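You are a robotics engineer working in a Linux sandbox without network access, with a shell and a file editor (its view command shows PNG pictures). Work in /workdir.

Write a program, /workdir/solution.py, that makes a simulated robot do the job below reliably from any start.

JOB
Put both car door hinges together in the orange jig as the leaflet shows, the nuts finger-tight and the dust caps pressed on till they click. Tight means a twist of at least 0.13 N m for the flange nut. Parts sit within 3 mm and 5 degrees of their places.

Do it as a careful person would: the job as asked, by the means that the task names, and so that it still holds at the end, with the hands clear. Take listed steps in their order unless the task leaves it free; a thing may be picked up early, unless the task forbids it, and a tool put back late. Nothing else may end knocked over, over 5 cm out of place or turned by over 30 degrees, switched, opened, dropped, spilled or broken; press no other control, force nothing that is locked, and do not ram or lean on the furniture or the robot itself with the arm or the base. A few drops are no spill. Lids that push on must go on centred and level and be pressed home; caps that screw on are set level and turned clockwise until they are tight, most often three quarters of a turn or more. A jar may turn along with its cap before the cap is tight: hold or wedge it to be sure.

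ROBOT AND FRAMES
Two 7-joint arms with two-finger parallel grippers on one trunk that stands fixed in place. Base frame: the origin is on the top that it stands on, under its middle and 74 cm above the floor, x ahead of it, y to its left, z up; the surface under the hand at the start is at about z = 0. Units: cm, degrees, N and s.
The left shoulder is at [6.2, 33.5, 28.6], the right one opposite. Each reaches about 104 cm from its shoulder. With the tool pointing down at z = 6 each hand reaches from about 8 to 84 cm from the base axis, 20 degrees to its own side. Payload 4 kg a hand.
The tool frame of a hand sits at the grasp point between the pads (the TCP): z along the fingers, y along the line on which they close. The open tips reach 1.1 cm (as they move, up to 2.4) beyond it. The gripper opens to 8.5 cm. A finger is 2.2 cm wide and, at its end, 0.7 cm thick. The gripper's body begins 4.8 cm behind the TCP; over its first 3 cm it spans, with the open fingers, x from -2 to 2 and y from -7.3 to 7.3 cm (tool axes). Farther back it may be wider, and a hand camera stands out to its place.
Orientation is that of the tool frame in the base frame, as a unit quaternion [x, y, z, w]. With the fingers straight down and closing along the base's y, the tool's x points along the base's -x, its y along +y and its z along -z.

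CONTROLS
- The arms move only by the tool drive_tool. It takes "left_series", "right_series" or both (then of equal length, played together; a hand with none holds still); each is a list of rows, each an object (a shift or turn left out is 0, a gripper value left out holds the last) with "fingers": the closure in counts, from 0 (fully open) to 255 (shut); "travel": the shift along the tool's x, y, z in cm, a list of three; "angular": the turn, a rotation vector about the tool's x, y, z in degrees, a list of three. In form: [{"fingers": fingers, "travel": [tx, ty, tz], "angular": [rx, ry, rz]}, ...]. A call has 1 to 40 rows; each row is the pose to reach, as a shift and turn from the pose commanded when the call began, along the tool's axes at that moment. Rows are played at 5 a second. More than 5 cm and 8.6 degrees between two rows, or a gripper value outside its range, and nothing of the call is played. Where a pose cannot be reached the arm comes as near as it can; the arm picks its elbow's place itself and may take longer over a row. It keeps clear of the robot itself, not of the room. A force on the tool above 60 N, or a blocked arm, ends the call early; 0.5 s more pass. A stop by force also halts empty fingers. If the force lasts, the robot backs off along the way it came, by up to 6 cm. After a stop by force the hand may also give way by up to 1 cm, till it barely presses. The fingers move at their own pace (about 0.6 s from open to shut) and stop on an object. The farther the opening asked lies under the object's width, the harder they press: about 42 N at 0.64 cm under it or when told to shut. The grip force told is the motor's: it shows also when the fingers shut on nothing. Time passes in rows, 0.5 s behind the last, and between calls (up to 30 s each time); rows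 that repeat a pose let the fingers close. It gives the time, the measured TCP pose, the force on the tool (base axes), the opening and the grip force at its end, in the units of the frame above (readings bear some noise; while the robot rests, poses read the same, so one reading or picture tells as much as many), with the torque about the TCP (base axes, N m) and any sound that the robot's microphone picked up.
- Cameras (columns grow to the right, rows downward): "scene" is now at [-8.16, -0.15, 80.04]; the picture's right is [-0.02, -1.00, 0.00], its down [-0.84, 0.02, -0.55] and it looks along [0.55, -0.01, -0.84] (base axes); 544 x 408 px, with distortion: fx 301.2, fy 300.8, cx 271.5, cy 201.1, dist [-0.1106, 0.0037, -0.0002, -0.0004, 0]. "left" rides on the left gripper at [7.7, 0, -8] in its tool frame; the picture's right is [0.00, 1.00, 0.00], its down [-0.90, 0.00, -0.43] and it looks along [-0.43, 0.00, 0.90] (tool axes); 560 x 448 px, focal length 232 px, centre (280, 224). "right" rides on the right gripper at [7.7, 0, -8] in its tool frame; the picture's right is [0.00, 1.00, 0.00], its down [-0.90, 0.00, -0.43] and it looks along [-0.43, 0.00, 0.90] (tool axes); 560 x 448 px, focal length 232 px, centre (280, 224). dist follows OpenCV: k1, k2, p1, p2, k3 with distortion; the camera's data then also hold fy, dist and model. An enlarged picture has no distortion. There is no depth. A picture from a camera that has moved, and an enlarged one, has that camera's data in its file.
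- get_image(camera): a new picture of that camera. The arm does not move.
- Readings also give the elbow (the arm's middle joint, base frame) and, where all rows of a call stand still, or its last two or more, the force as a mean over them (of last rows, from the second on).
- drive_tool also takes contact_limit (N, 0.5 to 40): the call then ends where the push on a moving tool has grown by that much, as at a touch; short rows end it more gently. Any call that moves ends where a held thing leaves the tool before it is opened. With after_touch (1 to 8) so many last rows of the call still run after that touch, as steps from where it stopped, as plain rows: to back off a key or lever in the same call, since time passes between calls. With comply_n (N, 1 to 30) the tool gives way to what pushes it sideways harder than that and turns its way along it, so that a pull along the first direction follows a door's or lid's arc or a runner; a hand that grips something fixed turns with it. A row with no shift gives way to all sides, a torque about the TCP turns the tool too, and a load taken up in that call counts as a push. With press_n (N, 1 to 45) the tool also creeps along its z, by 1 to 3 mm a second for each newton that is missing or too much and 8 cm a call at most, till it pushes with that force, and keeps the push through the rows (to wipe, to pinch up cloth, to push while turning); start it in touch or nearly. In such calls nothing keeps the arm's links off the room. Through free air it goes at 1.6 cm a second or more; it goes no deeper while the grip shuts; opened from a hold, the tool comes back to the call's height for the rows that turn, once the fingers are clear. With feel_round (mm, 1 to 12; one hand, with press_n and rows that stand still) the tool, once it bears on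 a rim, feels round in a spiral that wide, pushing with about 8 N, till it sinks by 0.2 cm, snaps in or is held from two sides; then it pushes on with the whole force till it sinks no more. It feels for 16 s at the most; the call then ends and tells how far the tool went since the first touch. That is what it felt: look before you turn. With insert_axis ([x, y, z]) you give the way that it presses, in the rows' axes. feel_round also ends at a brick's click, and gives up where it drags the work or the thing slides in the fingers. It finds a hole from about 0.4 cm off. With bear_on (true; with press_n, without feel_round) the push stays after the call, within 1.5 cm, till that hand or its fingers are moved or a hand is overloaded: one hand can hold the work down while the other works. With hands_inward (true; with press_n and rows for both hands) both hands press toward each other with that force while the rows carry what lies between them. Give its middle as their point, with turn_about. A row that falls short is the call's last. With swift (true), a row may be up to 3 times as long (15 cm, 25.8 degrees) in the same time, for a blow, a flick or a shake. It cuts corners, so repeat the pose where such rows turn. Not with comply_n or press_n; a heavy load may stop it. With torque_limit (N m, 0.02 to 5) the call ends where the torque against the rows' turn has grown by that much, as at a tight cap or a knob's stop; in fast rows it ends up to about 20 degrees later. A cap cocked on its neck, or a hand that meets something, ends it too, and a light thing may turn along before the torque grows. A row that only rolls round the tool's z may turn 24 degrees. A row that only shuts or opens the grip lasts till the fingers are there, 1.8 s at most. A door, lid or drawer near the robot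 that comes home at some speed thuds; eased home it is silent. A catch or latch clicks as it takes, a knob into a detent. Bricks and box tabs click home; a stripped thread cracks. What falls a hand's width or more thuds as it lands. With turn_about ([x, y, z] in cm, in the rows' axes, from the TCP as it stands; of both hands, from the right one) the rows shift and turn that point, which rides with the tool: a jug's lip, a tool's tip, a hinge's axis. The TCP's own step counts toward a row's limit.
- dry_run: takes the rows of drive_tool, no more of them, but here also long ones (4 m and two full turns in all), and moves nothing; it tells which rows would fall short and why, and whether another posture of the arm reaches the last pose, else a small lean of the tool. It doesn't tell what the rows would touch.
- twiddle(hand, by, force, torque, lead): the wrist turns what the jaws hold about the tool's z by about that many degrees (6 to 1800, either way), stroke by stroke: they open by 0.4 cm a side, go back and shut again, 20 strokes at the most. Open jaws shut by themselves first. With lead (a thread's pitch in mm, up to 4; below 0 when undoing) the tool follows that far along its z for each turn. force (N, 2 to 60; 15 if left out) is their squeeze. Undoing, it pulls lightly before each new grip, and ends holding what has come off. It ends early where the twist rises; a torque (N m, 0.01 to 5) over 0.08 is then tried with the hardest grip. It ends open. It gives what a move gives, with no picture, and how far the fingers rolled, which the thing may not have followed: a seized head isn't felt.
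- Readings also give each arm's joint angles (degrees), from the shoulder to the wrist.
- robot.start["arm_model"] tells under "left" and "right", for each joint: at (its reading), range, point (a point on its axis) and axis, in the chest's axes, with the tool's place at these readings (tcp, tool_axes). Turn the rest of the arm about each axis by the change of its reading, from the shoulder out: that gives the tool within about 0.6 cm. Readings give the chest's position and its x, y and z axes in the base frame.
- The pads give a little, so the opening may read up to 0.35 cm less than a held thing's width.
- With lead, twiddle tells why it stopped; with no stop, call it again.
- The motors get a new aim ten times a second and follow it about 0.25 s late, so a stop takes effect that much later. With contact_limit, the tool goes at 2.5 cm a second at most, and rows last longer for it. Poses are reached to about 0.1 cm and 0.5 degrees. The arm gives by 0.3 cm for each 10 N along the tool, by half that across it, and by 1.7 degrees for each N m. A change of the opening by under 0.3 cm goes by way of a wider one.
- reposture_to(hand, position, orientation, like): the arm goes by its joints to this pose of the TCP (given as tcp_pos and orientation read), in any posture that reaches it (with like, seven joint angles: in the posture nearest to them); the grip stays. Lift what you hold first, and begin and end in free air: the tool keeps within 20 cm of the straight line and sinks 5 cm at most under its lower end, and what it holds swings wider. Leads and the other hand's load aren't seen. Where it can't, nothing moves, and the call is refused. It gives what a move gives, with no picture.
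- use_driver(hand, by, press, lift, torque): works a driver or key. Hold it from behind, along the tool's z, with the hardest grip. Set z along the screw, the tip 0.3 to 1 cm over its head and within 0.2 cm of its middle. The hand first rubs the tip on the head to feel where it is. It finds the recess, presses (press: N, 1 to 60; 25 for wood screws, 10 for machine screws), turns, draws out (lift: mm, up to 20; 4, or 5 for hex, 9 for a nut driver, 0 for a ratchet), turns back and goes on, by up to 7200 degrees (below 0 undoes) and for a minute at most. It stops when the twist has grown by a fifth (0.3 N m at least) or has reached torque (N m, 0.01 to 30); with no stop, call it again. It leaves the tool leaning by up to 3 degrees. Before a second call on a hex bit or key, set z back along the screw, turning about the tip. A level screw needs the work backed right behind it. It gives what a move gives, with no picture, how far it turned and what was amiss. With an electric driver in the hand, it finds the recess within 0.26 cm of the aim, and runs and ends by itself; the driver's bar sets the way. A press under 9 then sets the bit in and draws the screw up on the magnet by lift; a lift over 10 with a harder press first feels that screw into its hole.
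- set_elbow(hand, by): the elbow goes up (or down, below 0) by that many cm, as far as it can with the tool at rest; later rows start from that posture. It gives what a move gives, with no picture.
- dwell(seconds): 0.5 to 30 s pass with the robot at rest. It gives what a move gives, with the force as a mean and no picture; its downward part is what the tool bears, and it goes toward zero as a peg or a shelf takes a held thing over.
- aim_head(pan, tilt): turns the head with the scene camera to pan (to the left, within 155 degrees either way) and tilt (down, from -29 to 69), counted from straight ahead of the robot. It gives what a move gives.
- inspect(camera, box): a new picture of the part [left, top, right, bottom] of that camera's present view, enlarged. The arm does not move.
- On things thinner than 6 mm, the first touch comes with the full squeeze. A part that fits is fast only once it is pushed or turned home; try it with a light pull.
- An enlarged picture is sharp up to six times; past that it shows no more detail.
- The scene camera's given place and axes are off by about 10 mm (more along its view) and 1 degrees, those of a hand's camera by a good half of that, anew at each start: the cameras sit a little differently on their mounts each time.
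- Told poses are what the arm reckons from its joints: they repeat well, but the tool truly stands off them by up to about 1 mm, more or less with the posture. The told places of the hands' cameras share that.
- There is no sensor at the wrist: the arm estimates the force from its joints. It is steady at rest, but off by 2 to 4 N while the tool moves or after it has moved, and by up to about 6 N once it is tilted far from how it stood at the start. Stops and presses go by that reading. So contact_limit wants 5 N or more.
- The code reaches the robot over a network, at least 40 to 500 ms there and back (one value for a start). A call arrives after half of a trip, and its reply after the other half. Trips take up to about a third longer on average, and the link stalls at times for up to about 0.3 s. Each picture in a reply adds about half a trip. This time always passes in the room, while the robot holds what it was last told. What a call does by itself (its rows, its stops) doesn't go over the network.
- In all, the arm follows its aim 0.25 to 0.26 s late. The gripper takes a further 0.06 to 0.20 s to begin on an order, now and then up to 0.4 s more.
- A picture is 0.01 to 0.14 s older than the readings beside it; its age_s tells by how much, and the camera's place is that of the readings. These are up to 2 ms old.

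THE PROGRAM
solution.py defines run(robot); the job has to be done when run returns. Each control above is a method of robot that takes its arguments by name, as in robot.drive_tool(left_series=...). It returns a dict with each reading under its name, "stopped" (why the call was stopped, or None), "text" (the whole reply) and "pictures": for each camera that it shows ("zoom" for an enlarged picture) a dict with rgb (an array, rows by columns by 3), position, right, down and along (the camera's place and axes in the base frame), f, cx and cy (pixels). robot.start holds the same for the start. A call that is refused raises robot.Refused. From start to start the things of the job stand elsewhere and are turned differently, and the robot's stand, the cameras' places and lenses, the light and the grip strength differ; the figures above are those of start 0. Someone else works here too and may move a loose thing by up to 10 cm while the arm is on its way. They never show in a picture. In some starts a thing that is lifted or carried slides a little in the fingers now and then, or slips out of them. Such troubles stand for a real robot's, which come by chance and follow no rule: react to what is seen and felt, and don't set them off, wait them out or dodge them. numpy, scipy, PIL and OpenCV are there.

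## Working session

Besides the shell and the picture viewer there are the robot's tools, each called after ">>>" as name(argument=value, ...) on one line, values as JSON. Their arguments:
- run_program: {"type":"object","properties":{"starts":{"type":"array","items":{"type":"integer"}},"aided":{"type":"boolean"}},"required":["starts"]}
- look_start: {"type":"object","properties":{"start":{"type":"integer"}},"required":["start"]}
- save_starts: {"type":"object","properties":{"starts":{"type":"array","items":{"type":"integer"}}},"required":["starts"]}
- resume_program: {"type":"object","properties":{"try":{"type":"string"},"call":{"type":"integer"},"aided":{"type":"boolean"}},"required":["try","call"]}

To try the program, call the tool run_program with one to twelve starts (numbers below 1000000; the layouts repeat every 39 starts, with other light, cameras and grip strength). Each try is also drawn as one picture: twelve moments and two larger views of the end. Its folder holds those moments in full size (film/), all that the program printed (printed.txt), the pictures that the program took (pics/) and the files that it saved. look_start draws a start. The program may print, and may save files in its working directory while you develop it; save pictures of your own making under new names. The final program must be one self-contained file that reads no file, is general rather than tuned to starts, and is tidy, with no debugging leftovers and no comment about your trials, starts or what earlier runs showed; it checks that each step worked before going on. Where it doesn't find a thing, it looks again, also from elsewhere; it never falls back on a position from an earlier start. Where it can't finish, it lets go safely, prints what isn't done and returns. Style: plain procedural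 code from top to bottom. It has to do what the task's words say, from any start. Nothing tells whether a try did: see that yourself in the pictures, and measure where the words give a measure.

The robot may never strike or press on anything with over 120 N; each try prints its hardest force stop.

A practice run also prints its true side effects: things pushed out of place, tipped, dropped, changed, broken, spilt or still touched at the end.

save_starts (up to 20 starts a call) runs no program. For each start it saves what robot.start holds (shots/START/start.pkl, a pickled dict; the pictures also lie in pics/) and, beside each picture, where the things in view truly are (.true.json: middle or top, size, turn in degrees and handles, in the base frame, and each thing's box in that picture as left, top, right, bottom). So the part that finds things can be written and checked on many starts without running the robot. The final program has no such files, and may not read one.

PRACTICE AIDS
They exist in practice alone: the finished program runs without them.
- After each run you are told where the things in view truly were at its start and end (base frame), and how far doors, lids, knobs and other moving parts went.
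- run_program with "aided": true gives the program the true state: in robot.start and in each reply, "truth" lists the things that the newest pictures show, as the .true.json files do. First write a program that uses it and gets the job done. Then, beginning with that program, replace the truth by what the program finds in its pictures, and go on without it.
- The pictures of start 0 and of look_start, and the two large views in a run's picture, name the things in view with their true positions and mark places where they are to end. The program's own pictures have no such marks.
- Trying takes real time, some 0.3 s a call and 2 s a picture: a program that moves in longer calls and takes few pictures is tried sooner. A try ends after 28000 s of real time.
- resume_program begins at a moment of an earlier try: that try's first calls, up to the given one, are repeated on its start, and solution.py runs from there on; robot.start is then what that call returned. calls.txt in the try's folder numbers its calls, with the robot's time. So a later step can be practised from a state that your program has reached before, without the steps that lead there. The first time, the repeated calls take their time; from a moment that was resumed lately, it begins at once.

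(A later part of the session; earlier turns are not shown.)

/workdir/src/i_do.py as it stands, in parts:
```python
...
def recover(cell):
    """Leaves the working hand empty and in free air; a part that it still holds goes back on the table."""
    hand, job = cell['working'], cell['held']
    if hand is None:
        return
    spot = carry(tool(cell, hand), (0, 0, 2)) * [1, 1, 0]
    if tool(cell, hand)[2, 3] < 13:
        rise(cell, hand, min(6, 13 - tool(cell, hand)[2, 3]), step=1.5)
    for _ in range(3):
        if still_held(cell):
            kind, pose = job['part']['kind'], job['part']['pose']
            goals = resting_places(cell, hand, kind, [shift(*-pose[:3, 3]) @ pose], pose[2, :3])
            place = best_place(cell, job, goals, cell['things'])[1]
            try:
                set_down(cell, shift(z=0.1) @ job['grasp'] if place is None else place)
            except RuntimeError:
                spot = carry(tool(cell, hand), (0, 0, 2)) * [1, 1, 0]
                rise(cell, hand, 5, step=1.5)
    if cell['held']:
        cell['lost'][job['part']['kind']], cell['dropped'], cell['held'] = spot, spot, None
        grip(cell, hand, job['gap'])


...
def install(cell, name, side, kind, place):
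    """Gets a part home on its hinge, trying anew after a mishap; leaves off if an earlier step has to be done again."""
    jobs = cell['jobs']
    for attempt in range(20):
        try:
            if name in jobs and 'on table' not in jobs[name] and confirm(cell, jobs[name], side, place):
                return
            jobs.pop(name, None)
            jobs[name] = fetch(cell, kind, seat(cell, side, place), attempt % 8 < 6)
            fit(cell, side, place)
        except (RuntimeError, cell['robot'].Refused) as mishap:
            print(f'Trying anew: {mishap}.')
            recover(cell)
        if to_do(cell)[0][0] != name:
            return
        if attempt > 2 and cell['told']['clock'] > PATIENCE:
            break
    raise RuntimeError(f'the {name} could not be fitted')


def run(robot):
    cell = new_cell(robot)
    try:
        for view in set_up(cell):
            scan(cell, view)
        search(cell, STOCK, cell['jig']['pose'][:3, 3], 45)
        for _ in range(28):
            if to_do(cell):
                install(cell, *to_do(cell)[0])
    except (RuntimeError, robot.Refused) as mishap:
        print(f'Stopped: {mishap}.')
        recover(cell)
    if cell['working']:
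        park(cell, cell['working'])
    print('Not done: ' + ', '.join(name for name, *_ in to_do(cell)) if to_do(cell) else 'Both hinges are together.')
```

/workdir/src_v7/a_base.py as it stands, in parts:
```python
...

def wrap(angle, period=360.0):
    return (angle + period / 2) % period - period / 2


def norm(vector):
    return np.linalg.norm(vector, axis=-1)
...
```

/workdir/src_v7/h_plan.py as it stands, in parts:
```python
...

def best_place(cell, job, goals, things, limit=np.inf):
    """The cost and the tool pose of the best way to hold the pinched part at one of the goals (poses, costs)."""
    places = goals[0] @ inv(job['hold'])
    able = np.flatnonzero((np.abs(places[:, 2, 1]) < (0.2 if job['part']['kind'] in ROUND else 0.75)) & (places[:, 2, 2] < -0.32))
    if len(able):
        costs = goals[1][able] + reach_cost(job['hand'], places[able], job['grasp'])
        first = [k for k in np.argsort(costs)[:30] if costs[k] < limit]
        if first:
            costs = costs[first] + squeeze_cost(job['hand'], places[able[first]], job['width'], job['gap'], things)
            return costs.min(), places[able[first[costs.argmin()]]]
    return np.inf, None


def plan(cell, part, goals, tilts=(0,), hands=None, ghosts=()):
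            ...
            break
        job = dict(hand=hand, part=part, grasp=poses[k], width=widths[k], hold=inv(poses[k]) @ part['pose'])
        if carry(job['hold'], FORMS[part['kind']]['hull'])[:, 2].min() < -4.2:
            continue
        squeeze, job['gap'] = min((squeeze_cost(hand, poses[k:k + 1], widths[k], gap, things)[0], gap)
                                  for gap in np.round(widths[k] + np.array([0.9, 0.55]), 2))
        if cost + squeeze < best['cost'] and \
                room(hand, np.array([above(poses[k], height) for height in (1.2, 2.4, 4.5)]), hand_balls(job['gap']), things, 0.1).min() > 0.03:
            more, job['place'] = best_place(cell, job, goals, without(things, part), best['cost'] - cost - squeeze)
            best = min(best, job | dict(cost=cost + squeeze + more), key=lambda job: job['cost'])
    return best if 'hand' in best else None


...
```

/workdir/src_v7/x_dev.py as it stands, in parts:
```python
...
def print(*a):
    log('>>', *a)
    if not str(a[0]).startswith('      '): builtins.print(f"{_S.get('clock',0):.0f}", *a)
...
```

```bash
cd /workdir; python3 - <<'E'
import ast,re
s=open('solution.py').read(); t=ast.parse(s)
names=[n.name for n in t.body if isinstance(n,ast.FunctionDef)]
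for n in t.body:
    if isinstance(n,ast.Assign):
        for g in n.targets:
            for x in ast.walk(g):
                if isinstance(x,ast.Name): names.append(x.id)
used={}
for x in ast.walk(t):
    if isinstance(x,ast.Name) and isinstance(x.ctx,ast.Load): used[x.id]=used.get(x.id,0)+1
print('unused',[n for n in names if n not in used])
print('dups',[n for n in set(names) if names.count(n)>1])
# unused locals / args
for f in t.body:
    if isinstance(f,ast.FunctionDef):
        st={x.id for x in ast.walk(f) if isinstance(x,ast.Name) and isinstance(x.ctx,ast.Store)}|{a.arg for a in f.args.args}
        ld={x.id for x in ast.walk(f) if isinstance(x,ast.Name) and isinstance(x.ctx,ast.Load)}
        u=[x for x in st-ld if x!='_']
        if u: print(f.name,u)
print(max(len(l) for l in s.split('\n')))
E
grep -n "print(\|open(\|truth\|pickle\|#" solution.py | cut -c1-170; head -20 solution.py
```

```text
unused ['wrap', 'run']
dups []
best_place ['cell']
156
11:# ---------------------------------------------------------------- poses (4 x 4 matrices; cm and degrees)
64:# ---------------------------------------------------------------- shapes: convex solids and lines on them
138:# ---------------------------------------------------------------- the things of the job
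215:# ---------------------------------------------------------------- fitting shapes to the edges in pictures
426:# ---------------------------------------------------------------- finding the table, the jig and the leaflet
477:# ---------------------------------------------------------------- what the arms can reach, and how clear they stay
617:# ---------------------------------------------------------------- moving
776:# ---------------------------------------------------------------- looking
847:# ---------------------------------------------------------------- getting ready
934:# ---------------------------------------------------------------- finding the loose parts
1307:# ---------------------------------------------------------------- choosing grasps
1312:# A point between the two faces, their lowest and highest z, the lines to close along (None: any square to z), the width,
1313:# how far the tips should go beyond the point, and a penalty.
1537:# ---------------------------------------------------------------- where the parts belong
1541:# For each step of the leaflet: its name, the kinds for the left and the right hinge, and the part's place over the pin's axis.
1578:# ---------------------------------------------------------------- picking up and setting down
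1735:# ---------------------------------------------------------------- seeing the parts in the fingers and on the hinges
1795:# ---------------------------------------------------------------- fitting parts
1963:# ---------------------------------------------------------------- the job
1965:# From this many seconds on, a step that keeps failing is given up.
2032:            print(f'Trying anew: {mishap}.')
2051:        print(f'Stopped: {mishap}.')
2055:    print('Not done: ' + ', '.join(name for name, *_ in to_do(cell)) if to_do(cell) else 'Both hinges are together.')
from functools import lru_cache

import cv2
import numpy as np
from scipy import ndimage
from scipy.optimize import least_squares
from scipy.spatial import ConvexHull
from scipy.spatial.transform import Rotation


# ---------------------------------------------------------------- poses (4 x 4 matrices; cm and degrees)

def shift(x=0.0, y=0.0, z=0.0):
    pose = np.eye(4)
    pose[:3, 3] = x, y, z
    return pose


def turn(x=0.0, y=0.0, z=0.0):
    pose = np.eye(4)
```

```bash
cd /workdir; python3 - <<'E'
import re
def sub(f,a,b,n=1):
    s=open(f).read(); assert s.count(a)==n,(f,a,s.count(a)); open(f,'w').write(s.replace(a,b))
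sub('src/a_base.py','''def wrap(angle, period=360.0):
    return (angle + period / 2) % period - period / 2


''','')
sub('src/a_base.py','from functools import lru_cache\n','''"""Puts two car door hinges together in the orange jig, in the order of the leaflet.

The jig and the parts are found by fitting their shapes to the edges in the cameras' pictures. Each part is looked at closely,
grasped, lined up by sight over its pin, lowered by feel and looked at again; a step that has not worked is done anew.
"""
from functools import lru_cache
''')
sub('src/h_plan.py','def best_place(cell, job,','def best_place(job,')
sub('src/h_plan.py','best_place(cell, job, goals, without','best_place(job, goals, without')
sub('src/i_do.py','best_place(cell, job, goals, cell','best_place(job, goals, cell')
sub('src/i_do.py',"except (RuntimeError, cell['robot'].Refused) as mishap:","except (RuntimeError, ValueError, cell['robot'].Refused) as mishap:")
sub('src/i_do.py',"except (RuntimeError, robot.Refused) as mishap:","except (RuntimeError, ValueError, robot.Refused) as mishap:")
sub('src/i_do.py',"def run(robot):\n","def run(robot):\n    cv2.setNumThreads(1)\n")
E
grep -n "best_place\|wrap(" src/[a-i]_*.py; ./mk.sh; rm -rf src_v8; cp -r src src_v8; cp solution.py solution_v8.py; python3 -c "import solution; print('ok')"; cat src/c_vision.py | sed -n 1,211p
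```

```text
src/h_plan.py:74:def best_place(job, goals, things, limit=np.inf):
src/h_plan.py:116:            more, job['place'] = best_place(job, goals, without(things, part), best['cost'] - cost - squeeze)
src/i_do.py:149:            place = best_place(job, goals, cell['things'])[1]
2057 solution.py
ok


# ---------------------------------------------------------------- fitting shapes to the edges in pictures

def view_of(picture):
    """A picture without distortion, with its camera's pose and a map of how much redder than blue it is."""
    rgb = np.ascontiguousarray(picture['rgb'])
    if 'dist' in picture:
        lens, plain = (np.array([[picture['f'], 0, picture['cx']], [0, fy, picture['cy']], [0, 0, 1]]) for fy in (picture['fy'], picture['f']))
        rgb = cv2.undistort(rgb, lens, np.asarray(picture['dist'], float), None, plain)
    pose = shift(*picture['position'])
    pose[:3, :3] = Rotation.from_matrix(np.array([picture['right'], picture['down'], picture['along']]).T).as_matrix()
    smooth = cv2.GaussianBlur(rgb.astype(np.float32), (0, 0), 0.8)
    return dict(rgb=rgb, smooth=smooth, warmth=np.log((smooth[..., 0] + 4) / (smooth[..., 2] + 4)), pose=pose,
                f=picture['f'], centre=np.array([picture['cx'], picture['cy']]) - 0.5, covers=[])


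def pixels(view, local):
    """Picture coordinates of points given in the camera's frame."""
    return view['centre'] + view['f'] * local[..., :2] / np.maximum(local[..., 2:], 0.1)


def project(view, points):
    return pixels(view, carry(inv(view['pose']), points))


def rays(view, uv):
    flat = (np.asarray(uv, float) - view['centre']) / view['f']
    return np.concatenate([flat, np.ones_like(flat[..., :1])], -1) @ view['pose'][:3, :3].T


def on_level(view, uv, z):
    ray = rays(view, uv)
    return view['pose'][:3, 3] + ray * (z - view['pose'][2, 3]) / np.minimum(ray[..., 2:], -1e-3)


def sample(image, uv):
    uv = np.asarray(uv, np.float32).reshape(len(uv), -1, 2)
    return cv2.remap(image, uv[..., 0], uv[..., 1], cv2.INTER_LINEAR, borderMode=cv2.BORDER_REPLICATE)


def within(view, uv, margin=3):
    rows, cols = view['rgb'].shape[:2]
    return ((uv >= margin) & (uv <= np.array([cols, rows]) - 1 - margin)).all(-1)


def outline(view, form, pose, others=()):
    """The edge points of a shape that the view shows, with their normals in the picture."""
    local = inv(view['pose']) @ pose
    eye = inv(local)[:3, 3]
    front1 = ((eye - form['points']) * form['n1']).sum(1) > 0
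    front2 = ((eye - form['points']) * form['n2']).sum(1) > 0
    keep = np.flatnonzero((front1 != front2) | (front1 & form['crisp']))
    keep = keep[within(view, pixels(view, carry(local, form['points'][keep])))]
    keep = keep[~hidden(form, form['points'][keep], eye)]
    for other, place, swell in [*others, *view['covers']]:
        keep = keep[~hidden(other, carry(inv(place) @ pose, form['points'][keep]),
                            carry(inv(place), view['pose'][:3, 3]), swell)]
    points = form['points'][keep]
    along = pixels(view, carry(local, points + 0.01 * form['along'][keep])) - pixels(view, carry(local, points))
    along /= norm(along)[:, None] + 1e-9
    return points, along[:, ::-1] * [1, -1]


def edge_strength(view, uv, normals, steps):
    """How sharply the colour changes along each normal at the given steps, relative to the brightness."""
    spots = uv[:, None] + normals[:, None] * steps[:, None]
    across = normals[:, None, ::-1] * [1, -1]
    change, level = 0, 0
    for side in (-1.5, 0, 1.5):
        ahead = sample(view['smooth'], spots + side * across + 0.75 * normals[:, None])
        behind = sample(view['smooth'], spots + side * across - 0.75 * normals[:, None])
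        change, level = change + ahead - behind, level + ahead + behind
    return norm(change) / (norm(level) / 2 + 150)


def nearest_edges(view, uv, normals, reach):
    """For each point the distance along its normal to the likeliest edge, and that edge's weight."""
    steps = np.arange(-int(2 * reach) - 2, int(2 * reach) + 3, dtype=float)
    strength = edge_strength(view, uv, normals, steps)
    low, mid, high = strength[:, :-2], strength[:, 1:-1], strength[:, 2:]
    faint = np.clip(0.5 * np.median(mid.max(1)), 0.03, 0.08)
    merit = np.where((mid >= low) & (mid > high), mid ** 2 / (mid ** 2 + faint ** 2), 0)
    pick = np.arange(len(uv)), (merit * np.exp(-0.5 * (steps[1:-1] / reach) ** 2)).argmax(1)
    fine = 0.5 * (low[pick] - high[pick]) / np.minimum(low[pick] - 2 * mid[pick] + high[pick], -1e-9)
    return steps[1:-1][pick[1]] + np.clip(fine, -0.5, 0.5), merit[pick]


def settle(scene, spread, reaches):
    """Finds the numbers for which the shapes of scene(numbers) lie on the edges in their views.

    scene gives a list of (view, shape, pose, things that may hide it); spread is how far each number
    may be off at the outset, and reaches are the search distances (cm) of the rounds."""
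    spread = np.asarray(spread, float)
    numbers = np.zeros(len(spread))

    def across(items, marks):
        return np.concatenate([(project(view, carry(pose, points)) * normals).sum(1)
                               for (view, _, pose, _), (points, normals) in zip(items, marks)])

    for reach in reaches:
        items = scene(numbers)
        marks = [outline(*item) for item in items]
        found = []
        for (view, _, pose, _), (points, normals) in zip(items, marks):
            if len(points):
                local = carry(inv(view['pose']) @ pose, points)
                width = max(1.2, reach * view['f'] / local[:, 2].mean())
                found.append([*nearest_edges(view, pixels(view, local), normals, width), np.full(len(points), width)])
        if not found:
            break
        miss, merit, width = np.concatenate(found, axis=1)
        now = across(items, marks)
        slopes = np.array([across(scene(numbers + step), marks) - now for step in np.diag(spread * 0.01)]).T * 100
        change = np.zeros(len(spread))
        for strictness in (1.0, 0.7, 0.5, 0.5):
            weight = merit / (1 + ((miss - slopes @ change) / (strictness * width)) ** 2) ** 2 / (4 * width)
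            change = np.linalg.solve((slopes.T * weight) @ slopes + np.eye(len(spread)),
                                     (slopes.T * weight) @ miss - numbers / spread)
        numbers = numbers + change * spread
    return numbers


def refit(views, form, pose, spread, reaches, others=()):
    """The pose moved onto the edges in the views; spread is the doubt in its six numbers, along the base's axes."""
    def moved(six):
        return shift(*pose[:3, 3]) @ nudge(six) @ shift(*-pose[:3, 3]) @ pose
    return moved(settle(lambda six: [(view, form, moved(six), others) for view in views], np.add(spread, 1e-4), reaches))


def support(view, form, pose, others=()):
    """The share of the shape's visible edges that the view confirms, and how many edge points that rests on."""
    points, normals = outline(view, form, pose, others)
    if len(points) < 10:
        return 0.0, 0
    miss, merit = nearest_edges(view, project(view, carry(pose, points)), normals, 1.5)
    return np.mean(merit * np.exp(-0.5 * (miss / max(1.0, 0.04 / grain(view, pose))) ** 2)), len(points)


def grain(view, pose):
    """The size of a pixel (cm) at a place."""
    return max(1.0, carry(inv(view['pose']), pose[:3, 3])[2]) / view['f']


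def map_cells(view, scale, points, normals):
    """Where edge points fall in the edge maps: the direction, the row and the column of each."""
    u, v = np.round((project(view, points) + 0.5) * scale - 0.5).astype(int).T
    return np.round(np.arctan2(normals[:, 1], normals[:, 0]) * 8 / np.pi).astype(int) % 8, v, u


def edge_maps(view, scale):
    """For eight directions, where the shrunken picture has an edge across that direction; edges marked as known or as the robot's fade."""
    small = cv2.resize(view['smooth'], None, fx=scale, fy=scale, interpolation=cv2.INTER_AREA)
    level = 8 * (norm(cv2.blur(small, (3, 3))) + 25)[..., None]
    gx, gy = (cv2.Sobel(small, cv2.CV_32F, dx, 1 - dx) / level for dx in (1, 0))
    xx, xy, yy = (gx * gx).sum(2), (gx * gy).sum(2), (gy * gy).sum(2)
    maps = []
    for angle in np.arange(8) * np.pi / 8:
        c, s = np.cos(angle), np.sin(angle)
        power = c * c * xx + 2 * c * s * xy + s * s * yy
        maps.append(cv2.GaussianBlur((power / (power + 8 * (xx + yy - power) + 0.05 ** 2)).astype(np.float32), (0, 0), 0.7))
    known = np.zeros(np.add((8, *xx.shape), (0, 1, 1)), np.float32)
    for points, normals in view.get('known', ()):
        known[map_cells(view, scale, points, normals)] = 0.7
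    robot = cv2.resize(view.get('robot', np.zeros((1, 1))).astype(np.float32), xx.shape[::-1])
    return np.array(maps) * (1 - ndimage.maximum_filter(known, 3, mode='wrap')[:, :-1, :-1]) * (1 - 0.8 * robot)


def shrinkage(view, pose, fineness):
    """By how much to shrink the picture so that a pixel at this place is about fineness cm."""
    return min(1.0, 2 ** (np.round(2 * np.log2(grain(view, pose) / fineness)) / 2))


def slidings(view, form, poses, scale, far):
    """For each pose, the shape's edge points and how well they fit when slid over the shrunken picture by up to far pixels."""
    if ('maps', scale) not in view:
        view['maps', scale] = edge_maps(view, scale)
    windows = np.lib.stride_tricks.sliding_window_view(
        np.pad(view['maps', scale], ((0, 0), (far, far + 1), (far, far + 1))), (2 * far + 1, 2 * far + 1), (1, 2))
    for pose in poses:
        points, normals = outline({**view, 'covers': []}, form, pose)
        yield points, windows[map_cells(view, scale, carry(pose, points), normals)].sum(0) / max(len(points), 10)


def hunt(view, form, poses, reach, fineness):
    """Slides the shape in each pose over the picture, by up to reach cm; gives (score, pose), best first."""
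    scale = shrinkage(view, poses[0], fineness)
    far = int(reach * scale / grain(view, poses[0])) + 1
    results = []
    for pose, (points, scores) in zip(poses, slidings(view, form, poses, scale, far)):
        if len(points) < 10:
            results.append((0.0, pose))
            continue
        step = (np.array(np.unravel_index(scores.argmax(), scores.shape))[::-1] - far) / scale
        centre = carry(pose, points.mean(0))
        results.append((scores.max(), shift(*on_level(view, project(view, centre) + step, centre[2]) - centre) @ pose))
    return sorted(results, key=lambda result: -result[0])


def hunt_in_space(views, form, poses, centre, offsets, fineness):
    """Like hunt, in several views at once: the shape, posed round the centre, is tried at each offset above the table."""
    scales = [shrinkage(view, shift(*centre), fineness) for view in views]
    steps = [np.round((project(view, centre + offsets) - project(view, centre)) * scale).astype(int) for view, scale in zip(views, scales)]
    far = int(np.abs(steps).max())
    places = [(step + far) @ (1, 2 * far + 1) for step in steps]
    results = []
    for pose, *slid in zip(poses, *(slidings(view, form, poses, scale, far) for view, scale in zip(views, scales))):
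        scores = sum(scores.ravel()[place] for (_, scores), place in zip(slid, places))
        scores[carry(pose, form['hull'])[:, 2].min() + offsets[:, 2] < -0.15 - fineness] = 0
        results.append((scores.max(), shift(*offsets[scores.argmax()]) @ pose))
    return sorted(results, key=lambda result: -result[0])
```

>>> run_program(starts=[400,403,406,409,412,415,418,421,424,427,430,433], aided=false)

```text
start 400: the program ran to its end; ended at 950 s after 391 calls; force stops 0; side effects: none; picture: runs/034_start400/film.png
truly, at the start (base frame, cm): body leaf middle [92.6, 20.1, 2.2], turned 46.0 degrees; blue dotted door leaf middle [70.6, -5.1, 2.0], turned -68.0 degrees; flanged bush middle [79.6, 16.9, 2.0], turned 5.0 degrees; flanged bush middle [74.3, 16.4, 2.0], turned 5.0 degrees; body leaf middle [26.7, 22.7, 2.2], turned 44.0 degrees; yellow dotted door leaf middle [55.9, -5.4, 2.0], turned 7.0 degrees; flanged bush middle [36.6, -2.5, 2.0], turned 3.0 degrees; flanged bush middle [31.2, -2.8, 2.0], turned 3.0 degrees; flange nut middle [82.5, -0.9, 0.5], turned -53.0 degrees; dust cap middle [70.3, 3.7, 0.8], turned -11.0 degrees; flange nut middle [43.0, 23.1, 0.5], turned -4.0 degrees; dust cap middle [21.5, 4.0, 0.8], turned 107.0 degrees; leaflet middle [50.3, -27.4, 13.3], turned -179.0 degrees; peg board middle [34.0, -5.3, 1.1], turned -177.0 degrees; peg board middle [77.2, 13.9, 1.1], turned -175.0 degrees
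truly, at the end (base frame, cm): body leaf middle [60.0, 5.6, 4.4], turned -180.0 degrees; blue dotted door leaf middle [61.4, 7.8, 5.6], turned -179.0 degrees; flanged bush middle [60.0, 6.2, 3.7], turned -59.0 degrees; flanged bush middle [60.0, 6.2, 4.9], turned 32.0 degrees; body leaf middle [50.0, 5.6, 4.4], turned 180.0 degrees; yellow dotted door leaf middle [48.6, 7.8, 5.6], turned -179.0 degrees; flanged bush middle [50.1, 6.2, 3.7], turned -3.0 degrees; flanged bush middle [50.1, 6.2, 4.9], turned 34.0 degrees; dust cap middle [60.0, 6.2, 6.5], turned -41.0 degrees; flange nut middle [50.0, 6.2, 5.9], turned -62.0 degrees; dust cap middle [50.0, 6.2, 6.5], turned 151.0 degrees
Trying anew: stopped in row 8 (left hand): the held thing left the tool; the commanded pose is now the measured one.
Trying anew: stopped in row 2 (left hand): the held thing left the tool; the commanded pose is now the measured one.
Both hinges are together.

start 403: the program ran to its end; ended at 908 s after 343 calls; force stops 0; side effects: none; picture: runs/034_start403/film.png
truly, at the start (base frame, cm): body leaf middle [43.2, 20.5, 2.2], turned 102.0 degrees; blue dotted door leaf middle [14.7, 20.8, 2.0], turned -53.0 degrees; flanged bush middle [16.7, 44.1, 2.0], turned 108.0 degrees; flanged bush middle [18.4, 39.0, 2.0], turned 108.0 degrees; body leaf middle [12.4, -8.9, 2.2], turned -46.0 degrees; yellow dotted door leaf middle [48.3, -18.2, 2.0], turned 131.0 degrees; flanged bush middle [25.6, -15.5, 2.0], turned 65.0 degrees; flanged bush middle [23.3, -20.4, 2.0], turned 65.0 degrees; flange nut middle [36.9, 22.4, 0.5], turned 157.0 degrees; dust cap middle [41.5, 6.7, 0.8], turned 53.0 degrees; flange nut middle [40.5, -4.3, 0.5], turned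 4.0 degrees; dust cap middle [40.2, -28.0, 0.8], turned 166.0 degrees; peg board middle [26.9, -19.1, 1.1], turned -115.0 degrees; leaflet middle [61.3, 15.2, 13.3], turned -85.0 degrees; peg board middle [20.1, 42.4, 1.1], turned -72.0 degrees
truly, at the end (base frame, cm): body leaf middle [29.5, 15.1, 4.4], turned -90.0 degrees; blue dotted door leaf middle [27.3, 16.5, 5.6], turned -89.0 degrees; flanged bush middle [28.8, 5.0, 3.7], turned 107.0 degrees; flanged bush middle [28.8, 5.0, 4.9], turned -121.0 degrees; body leaf middle [29.4, 5.0, 4.4], turned -90.0 degrees; yellow dotted door leaf middle [27.2, 3.6, 5.6], turned -89.0 degrees; flanged bush middle [28.8, 15.0, 4.9], turned 151.0 degrees; flange nut middle [28.8, 15.1, 5.9], turned 135.0 degrees; dust cap middle [28.8, 15.1, 6.5], turned 67.0 degrees; flange nut middle [28.8, 5.0, 5.9], turned -2.0 degrees; dust cap middle [28.8, 5.0, 6.5], turned 107.0 degrees
Both hinges are together.

start 406: the program ran to its end; ended at 1004 s after 359 calls; force stops 0; side effects: none; picture: runs/034_start406/film.png
truly, at the start (base frame, cm): body leaf middle [30.6, 9.1, 2.2], turned 93.0 degrees; blue dotted door leaf middle [41.8, 7.7, 2.0], turned 47.0 degrees; flanged bush middle [19.7, 22.7, 2.0], turned 126.0 degrees; flanged bush middle [22.8, 18.4, 2.0], turned 126.0 degrees; body leaf middle [11.1, -19.0, 2.2], turned -63.0 degrees; yellow dotted door leaf middle [27.0, -28.9, 2.0], turned -110.0 degrees; flanged bush middle [21.5, -39.3, 2.0], turned 105.0 degrees; flanged bush middle [22.9, -44.6, 2.0], turned 105.0 degrees; flange nut middle [40.1, -14.6, 0.5], turned 82.0 degrees; dust cap middle [31.3, 32.7, 0.8], turned 81.0 degrees; flange nut middle [45.3, -21.8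, 0.5], turned 75.0 degrees; dust cap middle [48.3, -37.0, 0.8], turned -153.0 degrees; leaflet middle [63.5, -4.6, 13.3], turned -96.0 degrees; peg board middle [23.4, 22.1, 1.1], turned -54.0 degrees; peg board middle [24.8, -41.2, 1.1], turned -75.0 degrees
truly, at the end (base frame, cm): body leaf middle [29.5, -5.0, 4.4], turned -90.0 degrees; blue dotted door leaf middle [27.2, -3.5, 5.6], turned -89.0 degrees; flanged bush middle [28.8, -5.0, 4.9], turned 103.0 degrees; body leaf middle [29.4, -15.0, 4.4], turned -90.0 degrees; yellow dotted door leaf middle [27.3, -16.4, 5.6], turned -90.0 degrees; flanged bush middle [28.8, -15.0, 4.9], turned 77.0 degrees; flange nut middle [28.8, -5.0, 5.9], turned 104.0 degrees; dust cap middle [28.8, -15.0, 6.5], turned 111.0 degrees; flange nut middle [28.8, -15.0, 5.9], turned 57.0 degrees; dust cap middle [28.8, -5.0, 6.5], turned -49.0 degrees
Both hinges are together.

start 409: the program ran to its end; ended at 1274 s after 496 calls; force stops 0; side effects: none; picture: runs/034_start409/film.png
truly, at the start (base frame, cm): body leaf middle [17.9, 27.8, 2.2], turned -172.0 degrees; blue dotted door leaf middle [13.5, 15.0, 2.0], turned -47.0 degrees; flanged bush middle [33.9, 31.9, 2.0], turned 75.0 degrees; flanged bush middle [32.5, 26.7, 2.0], turned 75.0 degrees; body leaf middle [50.4, -17.2, 2.2], turned -108.0 degrees; yellow dotted door leaf middle [25.7, -10.3, 2.0], turned 95.0 degrees; flanged bush middle [22.0, -22.4, 2.0], turned 62.0 degrees; flanged bush middle [19.4, -27.1, 2.0], turned 62.0 degrees; flange nut middle [29.6, 38.3, 0.5], turned -161.0 degrees; dust cap middle [38.3, 10.2, 0.8], turned -83.0 degrees; flange nut middle [41.5, 5.6, 0.5], turned 124.0 degrees; dust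 cap middle [44.4, -8.4, 0.8], turned -148.0 degrees; leaflet middle [61.5, 11.3, 13.3], turned -85.0 degrees; peg board middle [35.8, 28.6, 1.1], turned -105.0 degrees; peg board middle [23.1, -26.0, 1.1], turned -118.0 degrees
truly, at the end (base frame, cm): body leaf middle [29.4, 15.0, 4.4], turned -90.0 degrees; blue dotted door leaf middle [27.3, 16.4, 5.6], turned -90.0 degrees; flanged bush middle [28.8, 15.0, 3.7], turned 17.0 degrees; flanged bush middle [28.8, 15.0, 4.9], turned 76.0 degrees; body leaf middle [29.5, 5.0, 4.4], turned -90.0 degrees; yellow dotted door leaf middle [27.3, 3.6, 5.6], turned -89.0 degrees; flanged bush middle [28.8, 5.1, 4.9], turned -66.0 degrees; flange nut middle [28.8, 5.0, 5.9], turned -136.0 degrees; dust cap middle [28.8, 15.0, 6.5], turned -67.0 degrees; flange nut middle [28.8, 15.0, 5.9], turned 119.0 degrees; dust cap middle [28.8, 5.0, 6.5], turned -135.0 degrees
Trying anew: something is in the way on the table.
Trying anew: stopped in row 24 (right hand): the held thing left the tool; the commanded pose is now the measured one.
Trying anew: stopped in row 8 (right hand): the held thing left the tool; the commanded pose is now the measured one.
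Trying anew: stopped in row 10 (right hand): the held thing left the tool; the commanded pose is now the measured one.
Both hinges are together.

start 412: the program ran to its end; ended at 1223 s after 445 calls; force stops 0; side effects: none; picture: runs/034_start412/film.png
truly, at the start (base frame, cm): body leaf middle [46.4, 29.0, 2.2], turned 5.0 degrees; blue dotted door leaf middle [23.9, 15.1, 2.0], turned 88.0 degrees; flanged bush middle [31.9, 30.8, 2.0], turned 81.0 degrees; flanged bush middle [31.1, 25.4, 2.0], turned 81.0 degrees; body leaf middle [20.7, -23.7, 2.2], turned -21.0 degrees; yellow dotted door leaf middle [39.3, -17.1, 2.0], turned 59.0 degrees; flanged bush middle [36.0, -34.5, 2.0], turned 105.0 degrees; flanged bush middle [37.4, -39.7, 2.0], turned 105.0 degrees; flange nut middle [11.6, 26.6, 0.5], turned 172.0 degrees; dust cap middle [41.4, -2.7, 0.8], turned -154.0 degrees; flange nut middle [24.5, -3.1, 1.5], turned 37.0 degrees; dust cap middle [37.0, -9.4, 0.8], turned -68.0 degrees; peg board middle [34.2, 27.7, 1.1], turned -99.0 degrees; leaflet middle [62.3, -8.0, 13.3], turned -95.0 degrees; peg board middle [39.3, -36.4, 1.1], turned -75.0 degrees
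truly, at the end (base frame, cm): body leaf middle [29.5, -10.0, 4.4], turned -90.0 degrees; blue dotted door leaf middle [27.2, 1.4, 5.6], turned -90.0 degrees; flanged bush middle [28.8, 0.0, 3.7], turned 104.0 degrees; flanged bush middle [28.8, 0.0, 4.9], turned 121.0 degrees; body leaf middle [29.4, 0.0, 4.4], turned -90.0 degrees; yellow dotted door leaf middle [27.3, -11.4, 5.6], turned -89.0 degrees; flanged bush middle [28.8, -10.0, 4.9], turned 87.0 degrees; dust cap middle [28.8, -10.0, 6.5], turned 174.0 degrees; flange nut middle [28.8, 0.0, 5.9], turned 26.0 degrees; dust cap middle [28.8, 0.0, 6.5], turned -52.0 degrees
Trying anew: stopped in row 1 (right hand): the held thing left the tool; the commanded pose is now the measured one.
Trying anew: stopped in row 1 (right hand): the held thing left the tool; the commanded pose is now the measured one.
Trying anew: stopped in row 10 (right hand): the held thing left the tool; the commanded pose is now the measured one.
Trying anew: the nut is not where it was.
Both hinges are together.

start 415: the program ran to its end; ended at 1168 s after 433 calls; force stops 0; side effects: none; picture: runs/034_start415/film.png
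truly, at the start (base frame, cm): body leaf middle [41.3, -11.8, 2.2], turned 142.0 degrees; blue dotted door leaf middle [37.8, 13.5, 2.0], turned -125.0 degrees; flanged bush middle [28.6, 27.8, 2.0], turned 93.0 degrees; flanged bush middle [28.9, 22.5, 2.0], turned 93.0 degrees; body leaf middle [17.0, 0.8, 2.2], turned -12.0 degrees; yellow dotted door leaf middle [16.0, -10.5, 2.0], turned -99.0 degrees; flanged bush middle [35.9, -25.1, 2.0], turned 57.0 degrees; flanged bush middle [32.9, -29.6, 2.0], turned 57.0 degrees; flange nut middle [16.5, 21.2, 0.5], turned 143.0 degrees; dust cap middle [42.1, 23.3, 0.8], turned 8.0 degrees; flange nut middle [17.4, -19.5, 0.5], turned 156.0 degrees; dust cap middle [30.8, -49.8, 0.8], turned 111.0 degrees; leaflet middle [60.2, 7.2, 13.3], turned -83.0 degrees; peg board middle [31.5, 25.3, 1.1], turned -87.0 degrees; peg board middle [36.6, -28.8, 1.1], turned -123.0 degrees
truly, at the end (base frame, cm): body leaf middle [29.4, -10.0, 4.4], turned -90.0 degrees; blue dotted door leaf middle [27.3, 1.4, 5.6], turned -89.0 degrees; flanged bush middle [28.8, 0.0, 3.7], turned 89.0 degrees; flanged bush middle [28.8, 0.0, 4.9], turned 58.0 degrees; body leaf middle [29.5, 0.0, 4.4], turned -90.0 degrees; yellow dotted door leaf middle [27.2, -11.5, 5.6], turned -91.0 degrees; flanged bush middle [28.8, -10.0, 4.9], turned 88.0 degrees; dust cap middle [28.8, 0.0, 6.5], turned -68.0 degrees; dust cap middle [28.8, -10.0, 6.5], turned -158.0 degrees
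Trying anew: stopped in row 2 (left hand): the held thing left the tool; the commanded pose is now the measured one.
Trying anew: stopped in row 10 (left hand): the held thing left the tool; the commanded pose is now the measured one.
Both hinges are together.

start 418: the program ran to its end; ended at 1005 s after 404 calls; force stops 0; side effects: none; picture: runs/034_start418/film.png
truly, at the start (base frame, cm): body leaf middle [9.1, 22.4, 2.2], turned 32.0 degrees; blue dotted door leaf middle [40.9, 6.5, 2.0], turned 141.0 degrees; flanged bush middle [20.7, 35.7, 2.0], turned 86.0 degrees; flanged bush middle [20.3, 30.3, 2.0], turned 86.0 degrees; body leaf middle [10.5, -13.7, 2.2], turned -75.0 degrees; yellow dotted door leaf middle [16.9, -4.5, 2.0], turned 9.0 degrees; flanged bush middle [30.4, -30.6, 2.0], turned 120.0 degrees; flanged bush middle [33.1, -35.3, 2.0], turned 120.0 degrees; flange nut middle [24.6, 12.9, 1.0], turned -164.0 degrees; dust cap middle [23.6, 23.9, 0.8], turned 37.0 degrees; flange nut middle [11.5, -21.3, 0.5], turned 48.0 degrees; dust cap middle [45.0, -2.6, 0.8], turned -26.0 degrees; leaflet middle [58.2, 10.9, 13.3], turned -90.0 degrees; peg board middle [23.2, 32.8, 1.1], turned -94.0 degrees
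truly, at the end (base frame, cm): body leaf middle [29.4, 5.0, 4.4], turned -90.0 degrees; blue dotted door leaf middle [27.2, 6.4, 5.6], turned -89.0 degrees; body leaf middle [29.4, -5.0, 4.4], turned -90.0 degrees; yellow dotted door leaf middle [27.2, -6.4, 5.6], turned -90.0 degrees; flanged bush middle [28.8, -5.0, 4.9], turned 105.0 degrees; flange nut middle [28.8, 5.0, 5.9], turned -139.0 degrees; dust cap middle [28.8, -5.0, 6.5], turned 22.0 degrees; dust cap middle [28.8, 5.0, 6.5], turned -26.0 degrees
Both hinges are together.

start 421: the program ran to its end; ended at 806 s after 301 calls; force stops 0; side effects: none; picture: runs/034_start421/film.png
truly, at the start (base frame, cm): body leaf middle [14.9, 16.4, 2.2], turned 145.0 degrees; blue dotted door leaf middle [38.1, 14.2, 2.0], turned 89.0 degrees; flanged bush middle [36.3, 27.6, 2.0], turned 84.0 degrees; flanged bush middle [35.7, 22.2, 2.0], turned 84.0 degrees; body leaf middle [22.2, -25.3, 2.2], turned 162.0 degrees; yellow dotted door leaf middle [15.4, -5.8, 2.0], turned 18.0 degrees; flanged bush middle [36.7, -31.6, 2.0], turned 72.0 degrees; flanged bush middle [35.1, -36.7, 2.0], turned 72.0 degrees; flange nut middle [38.0, -4.9, 0.5], turned -64.0 degrees; dust cap middle [30.7, 15.5, 0.8], turned -42.0 degrees; flange nut middle [28.3, -33.9, 0.5], turned -37.0 degrees; dust cap middle [45.0, -15.2, 0.8], turned 128.0 degrees; peg board middle [38.7, 24.6, 1.1], turned -96.0 degrees; leaflet middle [64.6, -2.1, 13.3], turned -85.0 degrees; peg board middle [38.5, -35.0, 1.1], turned -108.0 degrees
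truly, at the end (base frame, cm): body leaf middle [29.4, 0.0, 4.4], turned -90.0 degrees; blue dotted door leaf middle [27.2, 1.5, 5.6], turned -90.0 degrees; flanged bush middle [28.8, 0.0, 3.7], turned 105.0 degrees; flanged bush middle [28.8, 0.0, 4.9], turned 57.0 degrees; body leaf middle [29.4, -10.0, 4.4], turned -90.0 degrees; yellow dotted door leaf middle [27.2, -11.4, 5.6], turned -89.0 degrees; flanged bush middle [28.8, -10.0, 4.9], turned -179.0 degrees; flange nut middle [28.8, 0.0, 5.9], turned -61.0 degrees; dust cap middle [28.8, 0.0, 6.5], turned -27.0 degrees; dust cap middle [28.8, -10.0, 6.5], turned 143.0 degrees
Both hinges are together.

start 424: the program ran to its end; ended at 1035 s after 384 calls; force stops 0; side effects: none; picture: runs/034_start424/film.png
truly, at the start (base frame, cm): body leaf middle [47.8, 9.3, 2.2], turned 170.0 degrees; blue dotted door leaf middle [38.9, 3.3, 2.0], turned 82.0 degrees; flanged bush middle [18.9, -20.1, 2.0], turned 167.0 degrees; flanged bush middle [24.2, -21.3, 2.0], turned 167.0 degrees; body leaf middle [52.1, -21.8, 2.2], turned 62.0 degrees; yellow dotted door leaf middle [61.7, 2.9, 2.0], turned -156.0 degrees; flanged bush middle [80.1, -9.6, 2.0], turned -175.0 degrees; flanged bush middle [85.5, -9.1, 2.0], turned -175.0 degrees; flange nut middle [38.8, 9.4, 0.5], turned -92.0 degrees; dust cap middle [30.9, 15.5, 0.8], turned 15.0 degrees; flange nut middle [91.1, -11.0, 0.5], turned -81.0 degrees; dust cap middle [73.2, -15.8, 0.8], turned -78.0 degrees; leaflet middle [61.4, 25.2, 13.3], turned 3.0 degrees; peg board middle [22.1, -18.1, 1.1], turned -13.0 degrees
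truly, at the end (base frame, cm): body leaf middle [60.0, -5.5, 4.4], turned 0.0 degrees; blue dotted door leaf middle [48.6, -7.8, 5.6], turned 1.0 degrees; body leaf middle [50.0, -5.6, 4.4], turned 0.0 degrees; yellow dotted door leaf middle [61.4, -7.7, 5.6], turned 0.0 degrees; flanged bush middle [60.0, -6.2, 4.9], turned -147.0 degrees; flange nut middle [50.0, -6.3, 5.9], turned -137.0 degrees; dust cap middle [60.0, -6.2, 6.5], turned -46.0 degrees; dust cap middle [50.0, -6.3, 6.5], turned -70.0 degrees
Trying anew: the fingers closed to 0.0 cm on the cap.
Trying anew: the cap is not where it was.
Both hinges are together.

start 427: the program ran to its end; ended at 1240 s after 427 calls; force stops 0; side effects: none; picture: runs/034_start427/film.png
truly, at the start (base frame, cm): body leaf middle [3.1, 13.5, 2.2], turned 85.0 degrees; blue dotted door leaf middle [39.2, 33.8, 2.0], turned -109.0 degrees; flanged bush middle [15.8, 33.9, 2.0], turned 117.0 degrees; flanged bush middle [18.3, 29.1, 2.0], turned 117.0 degrees; body leaf middle [31.0, 10.7, 2.2], turned 85.0 degrees; yellow dotted door leaf middle [37.4, -11.6, 2.0], turned 139.0 degrees; flanged bush middle [21.6, -21.0, 2.0], turned 107.0 degrees; flanged bush middle [23.2, -26.2, 2.0], turned 107.0 degrees; flange nut middle [14.7, 2.1, 0.5], turned 116.0 degrees; dust cap middle [11.7, 11.8, 0.8], turned 103.0 degrees; flange nut middle [7.5, -19.6, 0.5], turned 43.0 degrees; dust cap middle [32.4, -4.6, 0.8], turned 42.0 degrees; leaflet middle [54.8, 7.8, 13.3], turned -89.0 degrees; peg board middle [24.9, -22.8, 1.1], turned -73.0 degrees; peg board middle [19.4, 32.8, 1.1], turned -63.0 degrees
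truly, at the end (base frame, cm): body leaf middle [24.4, -5.0, 4.4], turned -90.0 degrees; blue dotted door leaf middle [22.2, 6.5, 5.6], turned -89.0 degrees; flanged bush middle [23.8, -5.0, 4.9], turned -67.0 degrees; body leaf middle [24.5, 5.0, 4.4], turned -90.0 degrees; yellow dotted door leaf middle [22.3, -6.4, 5.6], turned -90.0 degrees; dust cap middle [23.8, 5.0, 6.5], turned 74.0 degrees; dust cap middle [23.8, -5.0, 6.5], turned -135.0 degrees
Trying anew: stopped in row 1 (right hand): the held thing left the tool; the commanded pose is now the measured one.
Both hinges are together.

start 430: the program ran to its end; ended at 1030 s after 375 calls; force stops 0; side effects: none; picture: runs/034_start430/film.png
truly, at the start (base frame, cm): body leaf middle [18.4, 14.5, 2.2], turned -147.0 degrees; blue dotted door leaf middle [41.4, -4.0, 2.0], turned -42.0 degrees; flanged bush middle [31.0, 35.5, 2.0], turned 107.0 degrees; flanged bush middle [32.6, 30.4, 2.0], turned 107.0 degrees; body leaf middle [53.9, -32.8, 2.2], turned 90.0 degrees; yellow dotted door leaf middle [39.5, -19.0, 2.0], turned -178.0 degrees; flanged bush middle [19.1, -22.8, 2.0], turned 60.0 degrees; flanged bush middle [16.4, -27.5, 2.0], turned 60.0 degrees; flange nut middle [32.0, 13.2, 0.5], turned 65.0 degrees; dust cap middle [25.5, -0.7, 1.8], turned -161.0 degrees; flange nut middle [16.1, -6.5, 0.5], turned 175.0 degrees; dust cap middle [36.1, -30.2, 0.8], turned 19.0 degrees; leaflet middle [60.5, -3.9, 13.3], turned -98.0 degrees; peg board middle [34.3, 33.8, 1.1], turned -73.0 degrees; peg board middle [20.1, -26.5, 1.1], turned -120.0 degrees
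truly, at the end (base frame, cm): body leaf middle [29.5, 5.0, 4.4], turned -90.0 degrees; blue dotted door leaf middle [27.3, 6.4, 5.6], turned -90.0 degrees; flanged bush middle [28.8, -5.0, 3.7], turned 47.0 degrees; flanged bush middle [28.8, 5.0, 4.9], turned 29.0 degrees; body leaf middle [29.4, -5.0, 4.4], turned -90.0 degrees; yellow dotted door leaf middle [27.3, -6.5, 5.6], turned -89.0 degrees; flanged bush middle [28.8, -5.0, 4.9], turned 112.0 degrees; flange nut middle [28.8, 5.0, 5.9], turned 42.0 degrees; dust cap middle [28.8, 5.0, 6.5], turned -178.0 degrees; dust cap middle [28.8, -5.0, 6.5], turned -36.0 degrees
Both hinges are together.

start 433: the program ran to its end; ended at 976 s after 381 calls; force stops 0; side effects: none; picture: runs/034_start433/film.png
truly, at the start (base frame, cm): body leaf middle [38.0, 38.5, 2.2], turned -96.0 degrees; blue dotted door leaf middle [11.5, 11.3, 2.0], turned 131.0 degrees; flanged bush middle [23.1, 32.4, 2.0], turned 110.0 degrees; flanged bush middle [24.9, 27.3, 2.0], turned 110.0 degrees; body leaf middle [35.5, -2.4, 2.2], turned 158.0 degrees; yellow dotted door leaf middle [4.7, -10.4, 2.0], turned -31.0 degrees; flanged bush middle [20.6, -16.7, 2.0], turned 94.0 degrees; flanged bush middle [21.0, -22.1, 2.0], turned 94.0 degrees; flange nut middle [36.5, 12.0, 0.5], turned 103.0 degrees; dust cap middle [29.0, 34.9, 1.6], turned 93.0 degrees; flange nut middle [6.9, -22.9, 0.5], turned 54.0 degrees; dust cap middle [11.4, 1.3, 0.8], turned 152.0 degrees; leaflet middle [58.8, 2.6, 13.3], turned -87.0 degrees; peg board middle [23.5, -19.3, 1.1], turned -86.0 degrees; peg board middle [26.6, 30.8, 1.1], turned -70.0 degrees
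truly, at the end (base frame, cm): body leaf middle [24.4, 0.0, 4.4], turned -90.0 degrees; blue dotted door leaf middle [22.2, 11.4, 5.6], turned -89.0 degrees; body leaf middle [24.4, 10.0, 4.4], turned -90.0 degrees; yellow dotted door leaf middle [22.2, -1.4, 5.6], turned -90.0 degrees; flanged bush middle [23.8, 0.1, 4.9], turned 60.0 degrees; dust cap middle [23.8, 0.0, 6.5], turned 141.0 degrees; dust cap middle [23.8, 10.0, 6.5], turned -164.0 degrees
Both hinges are together.
```

```bash
cd /workdir; ls runs/034_start400; ls runs/034_start400/film; head -c 1500 runs/034_start400/calls.txt; echo; grep -n "twiddle\|snap\|press_n" runs/034_start400/calls.txt | cut -c1-260
```

```text
calls.txt
film
film.png
pics
printed.txt
solution.py
00_0s.png
01_33s.png
02_70s.png
03_105s.png
04_132s.png
05_183s.png
06_233s.png
07_327s.png
08_407s.png
09_639s.png
10_836s.png
11_950s.png
1 1.4 s drive_tool
2 9.6 s reposture_to
3 10.7 s drive_tool
4 18.6 s reposture_to
5 19.9 s aim_head
6 20.1 s get_image
7 22.1 s aim_head
8 22.2 s get_image
9 23.8 s dry_run
10 27.4 s drive_tool
11 27.6 s inspect
12 28.2 s dry_run
13 32.0 s drive_tool
14 32.2 s inspect
15 32.8 s dry_run
16 37.4 s drive_tool
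17 37.6 s inspect
18 48.5 s dry_run
19 51.0 s drive_tool
20 51.1 s inspect
21 55.0 s dry_run
22 58.0 s drive_tool
23 58.2 s inspect
24 60.0 s dry_run
25 63.2 s drive_tool
26 63.3 s inspect
27 64.2 s dry_run
28 67.4 s drive_tool
29 67.6 s inspect
30 70.3 s dry_run
31 73.1 s drive_tool
32 73.2 s inspect
33 75.0 s inspect
34 76.5 s dry_run
35 78.2 s drive_tool
36 81.8 s drive_tool
37 83.5 s drive_tool
38 84.7 s drive_tool
39 84.8 s dry_run
40 86.9 s drive_tool
41 88.8 s drive_tool
42 90.2 s drive_tool
43 90.4 s dry_run
44 93.0 s drive_tool
45 93.1 s inspect
46 96.7 s dry_run
47 99.8 s drive_tool
48 99.9 s inspect
49 101.6 s inspect
50 103.6 s dry_run
51 105.2 s drive_tool
52 108.9 s drive_tool
53 110.4 s drive_tool
54 111.6 s drive_tool
55 111.8 s dry_run
56 114.6 s drive_tool
57 118.4 s drive_tool
58 119.5 s drive_tool
59 120.5 s drive_tool
60 120.9 s dry_run
61 124.7 s drive_tool
62 124.8 s inspect
63 126.2 s inspect
64 126.9 s dry_run
65 128.5 s drive_tool
66 132.2 s drive_tool
67 133.4 s drive_tool
68 134.4 s drive_tool
69 134.6 s dry_run
70 140.4 s drive_tool
71 140.6 s inspect
72 141.9 s drive_tool
73 142.8 s drive_tool
74 145.6 s drive_tool
75 146.8 s drive_tool
76 147.
313:313 569.1 s twiddle
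314:314 638.7 s twiddle
315:315 676.4 s twiddle
336:336 765.9 s twiddle
337:337 836.3 s twiddle
338:338 874.4 s twiddle
```

View /workdir/runs/034_start409/film.png

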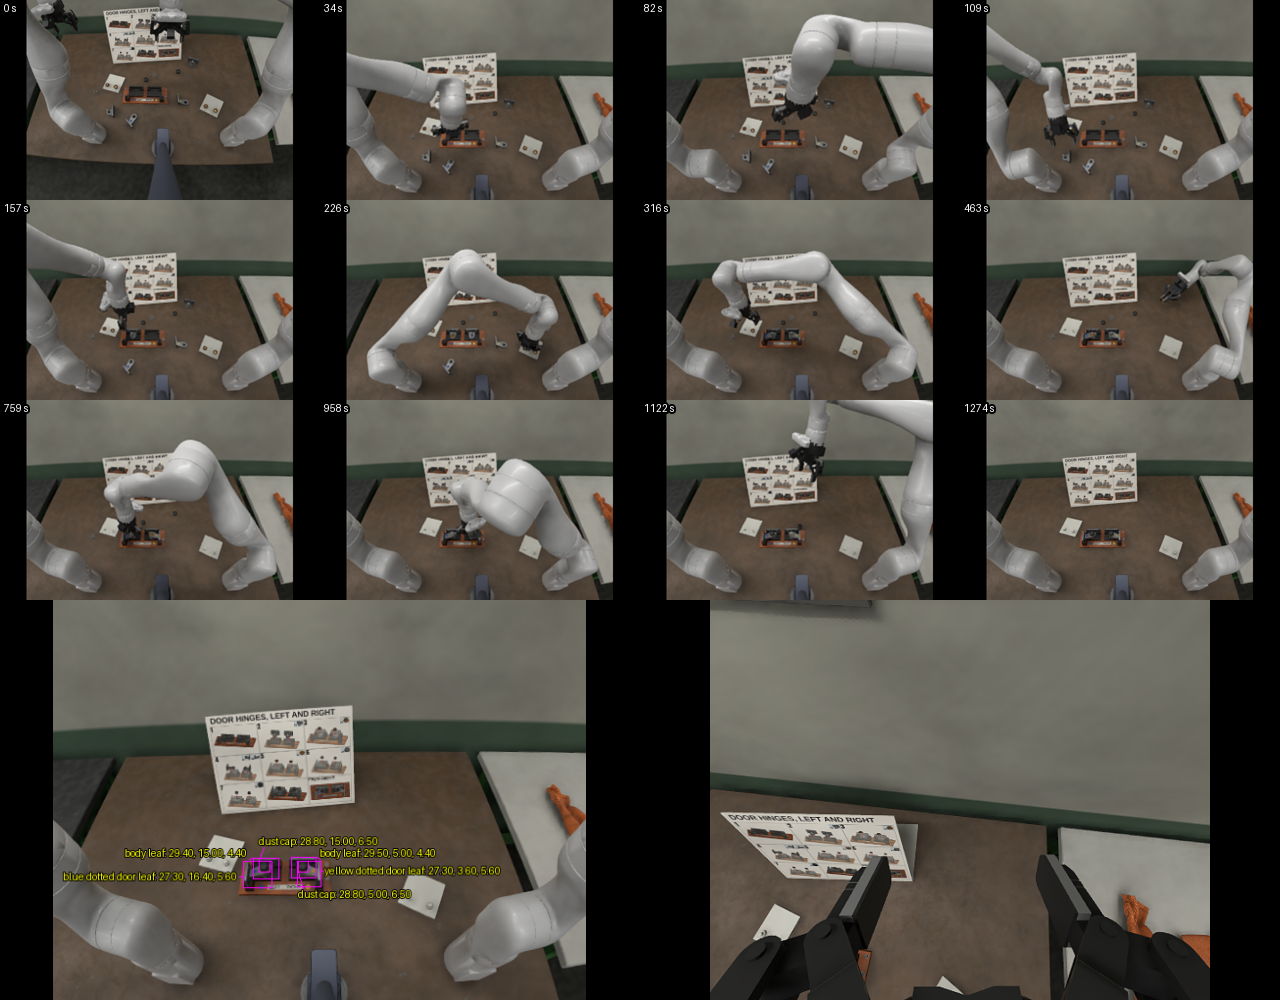

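```bash
cd /workdir; python3 - <<'E'
import glob
from PIL import Image, ImageDraw
runs=sorted(glob.glob('runs/034_start*'))
W,H=400,320
a=Image.new('RGB',(W*4,H*3)); b=Image.new('RGB',(W*4,300*3))
for k,r in enumerate(runs):
    p=sorted(glob.glob(r+'/pics/*.png'))[-1]
    im=Image.open(p).convert('RGB').resize((W,H)); ImageDraw.Draw(im).text((4,4),r[-3:],fill=(255,255,0)); a.paste(im,(k%4*W,k//4*H))
    p=sorted(glob.glob(r+'/film/*.png'))[-1]
    im=Image.open(p).convert('RGB').resize((W,300)); ImageDraw.Draw(im).text((4,4),r[-3:],fill=(255,255,0)); b.paste(im,(k%4*W,k//4*300))
a.save('end_close.png'); b.save('end_scene.png')
E
for r in runs/034_start*; do cmp $r/solution.py solution.py && echo -n "same "; done
```

```text
same same same same same same same same same same same same 
```

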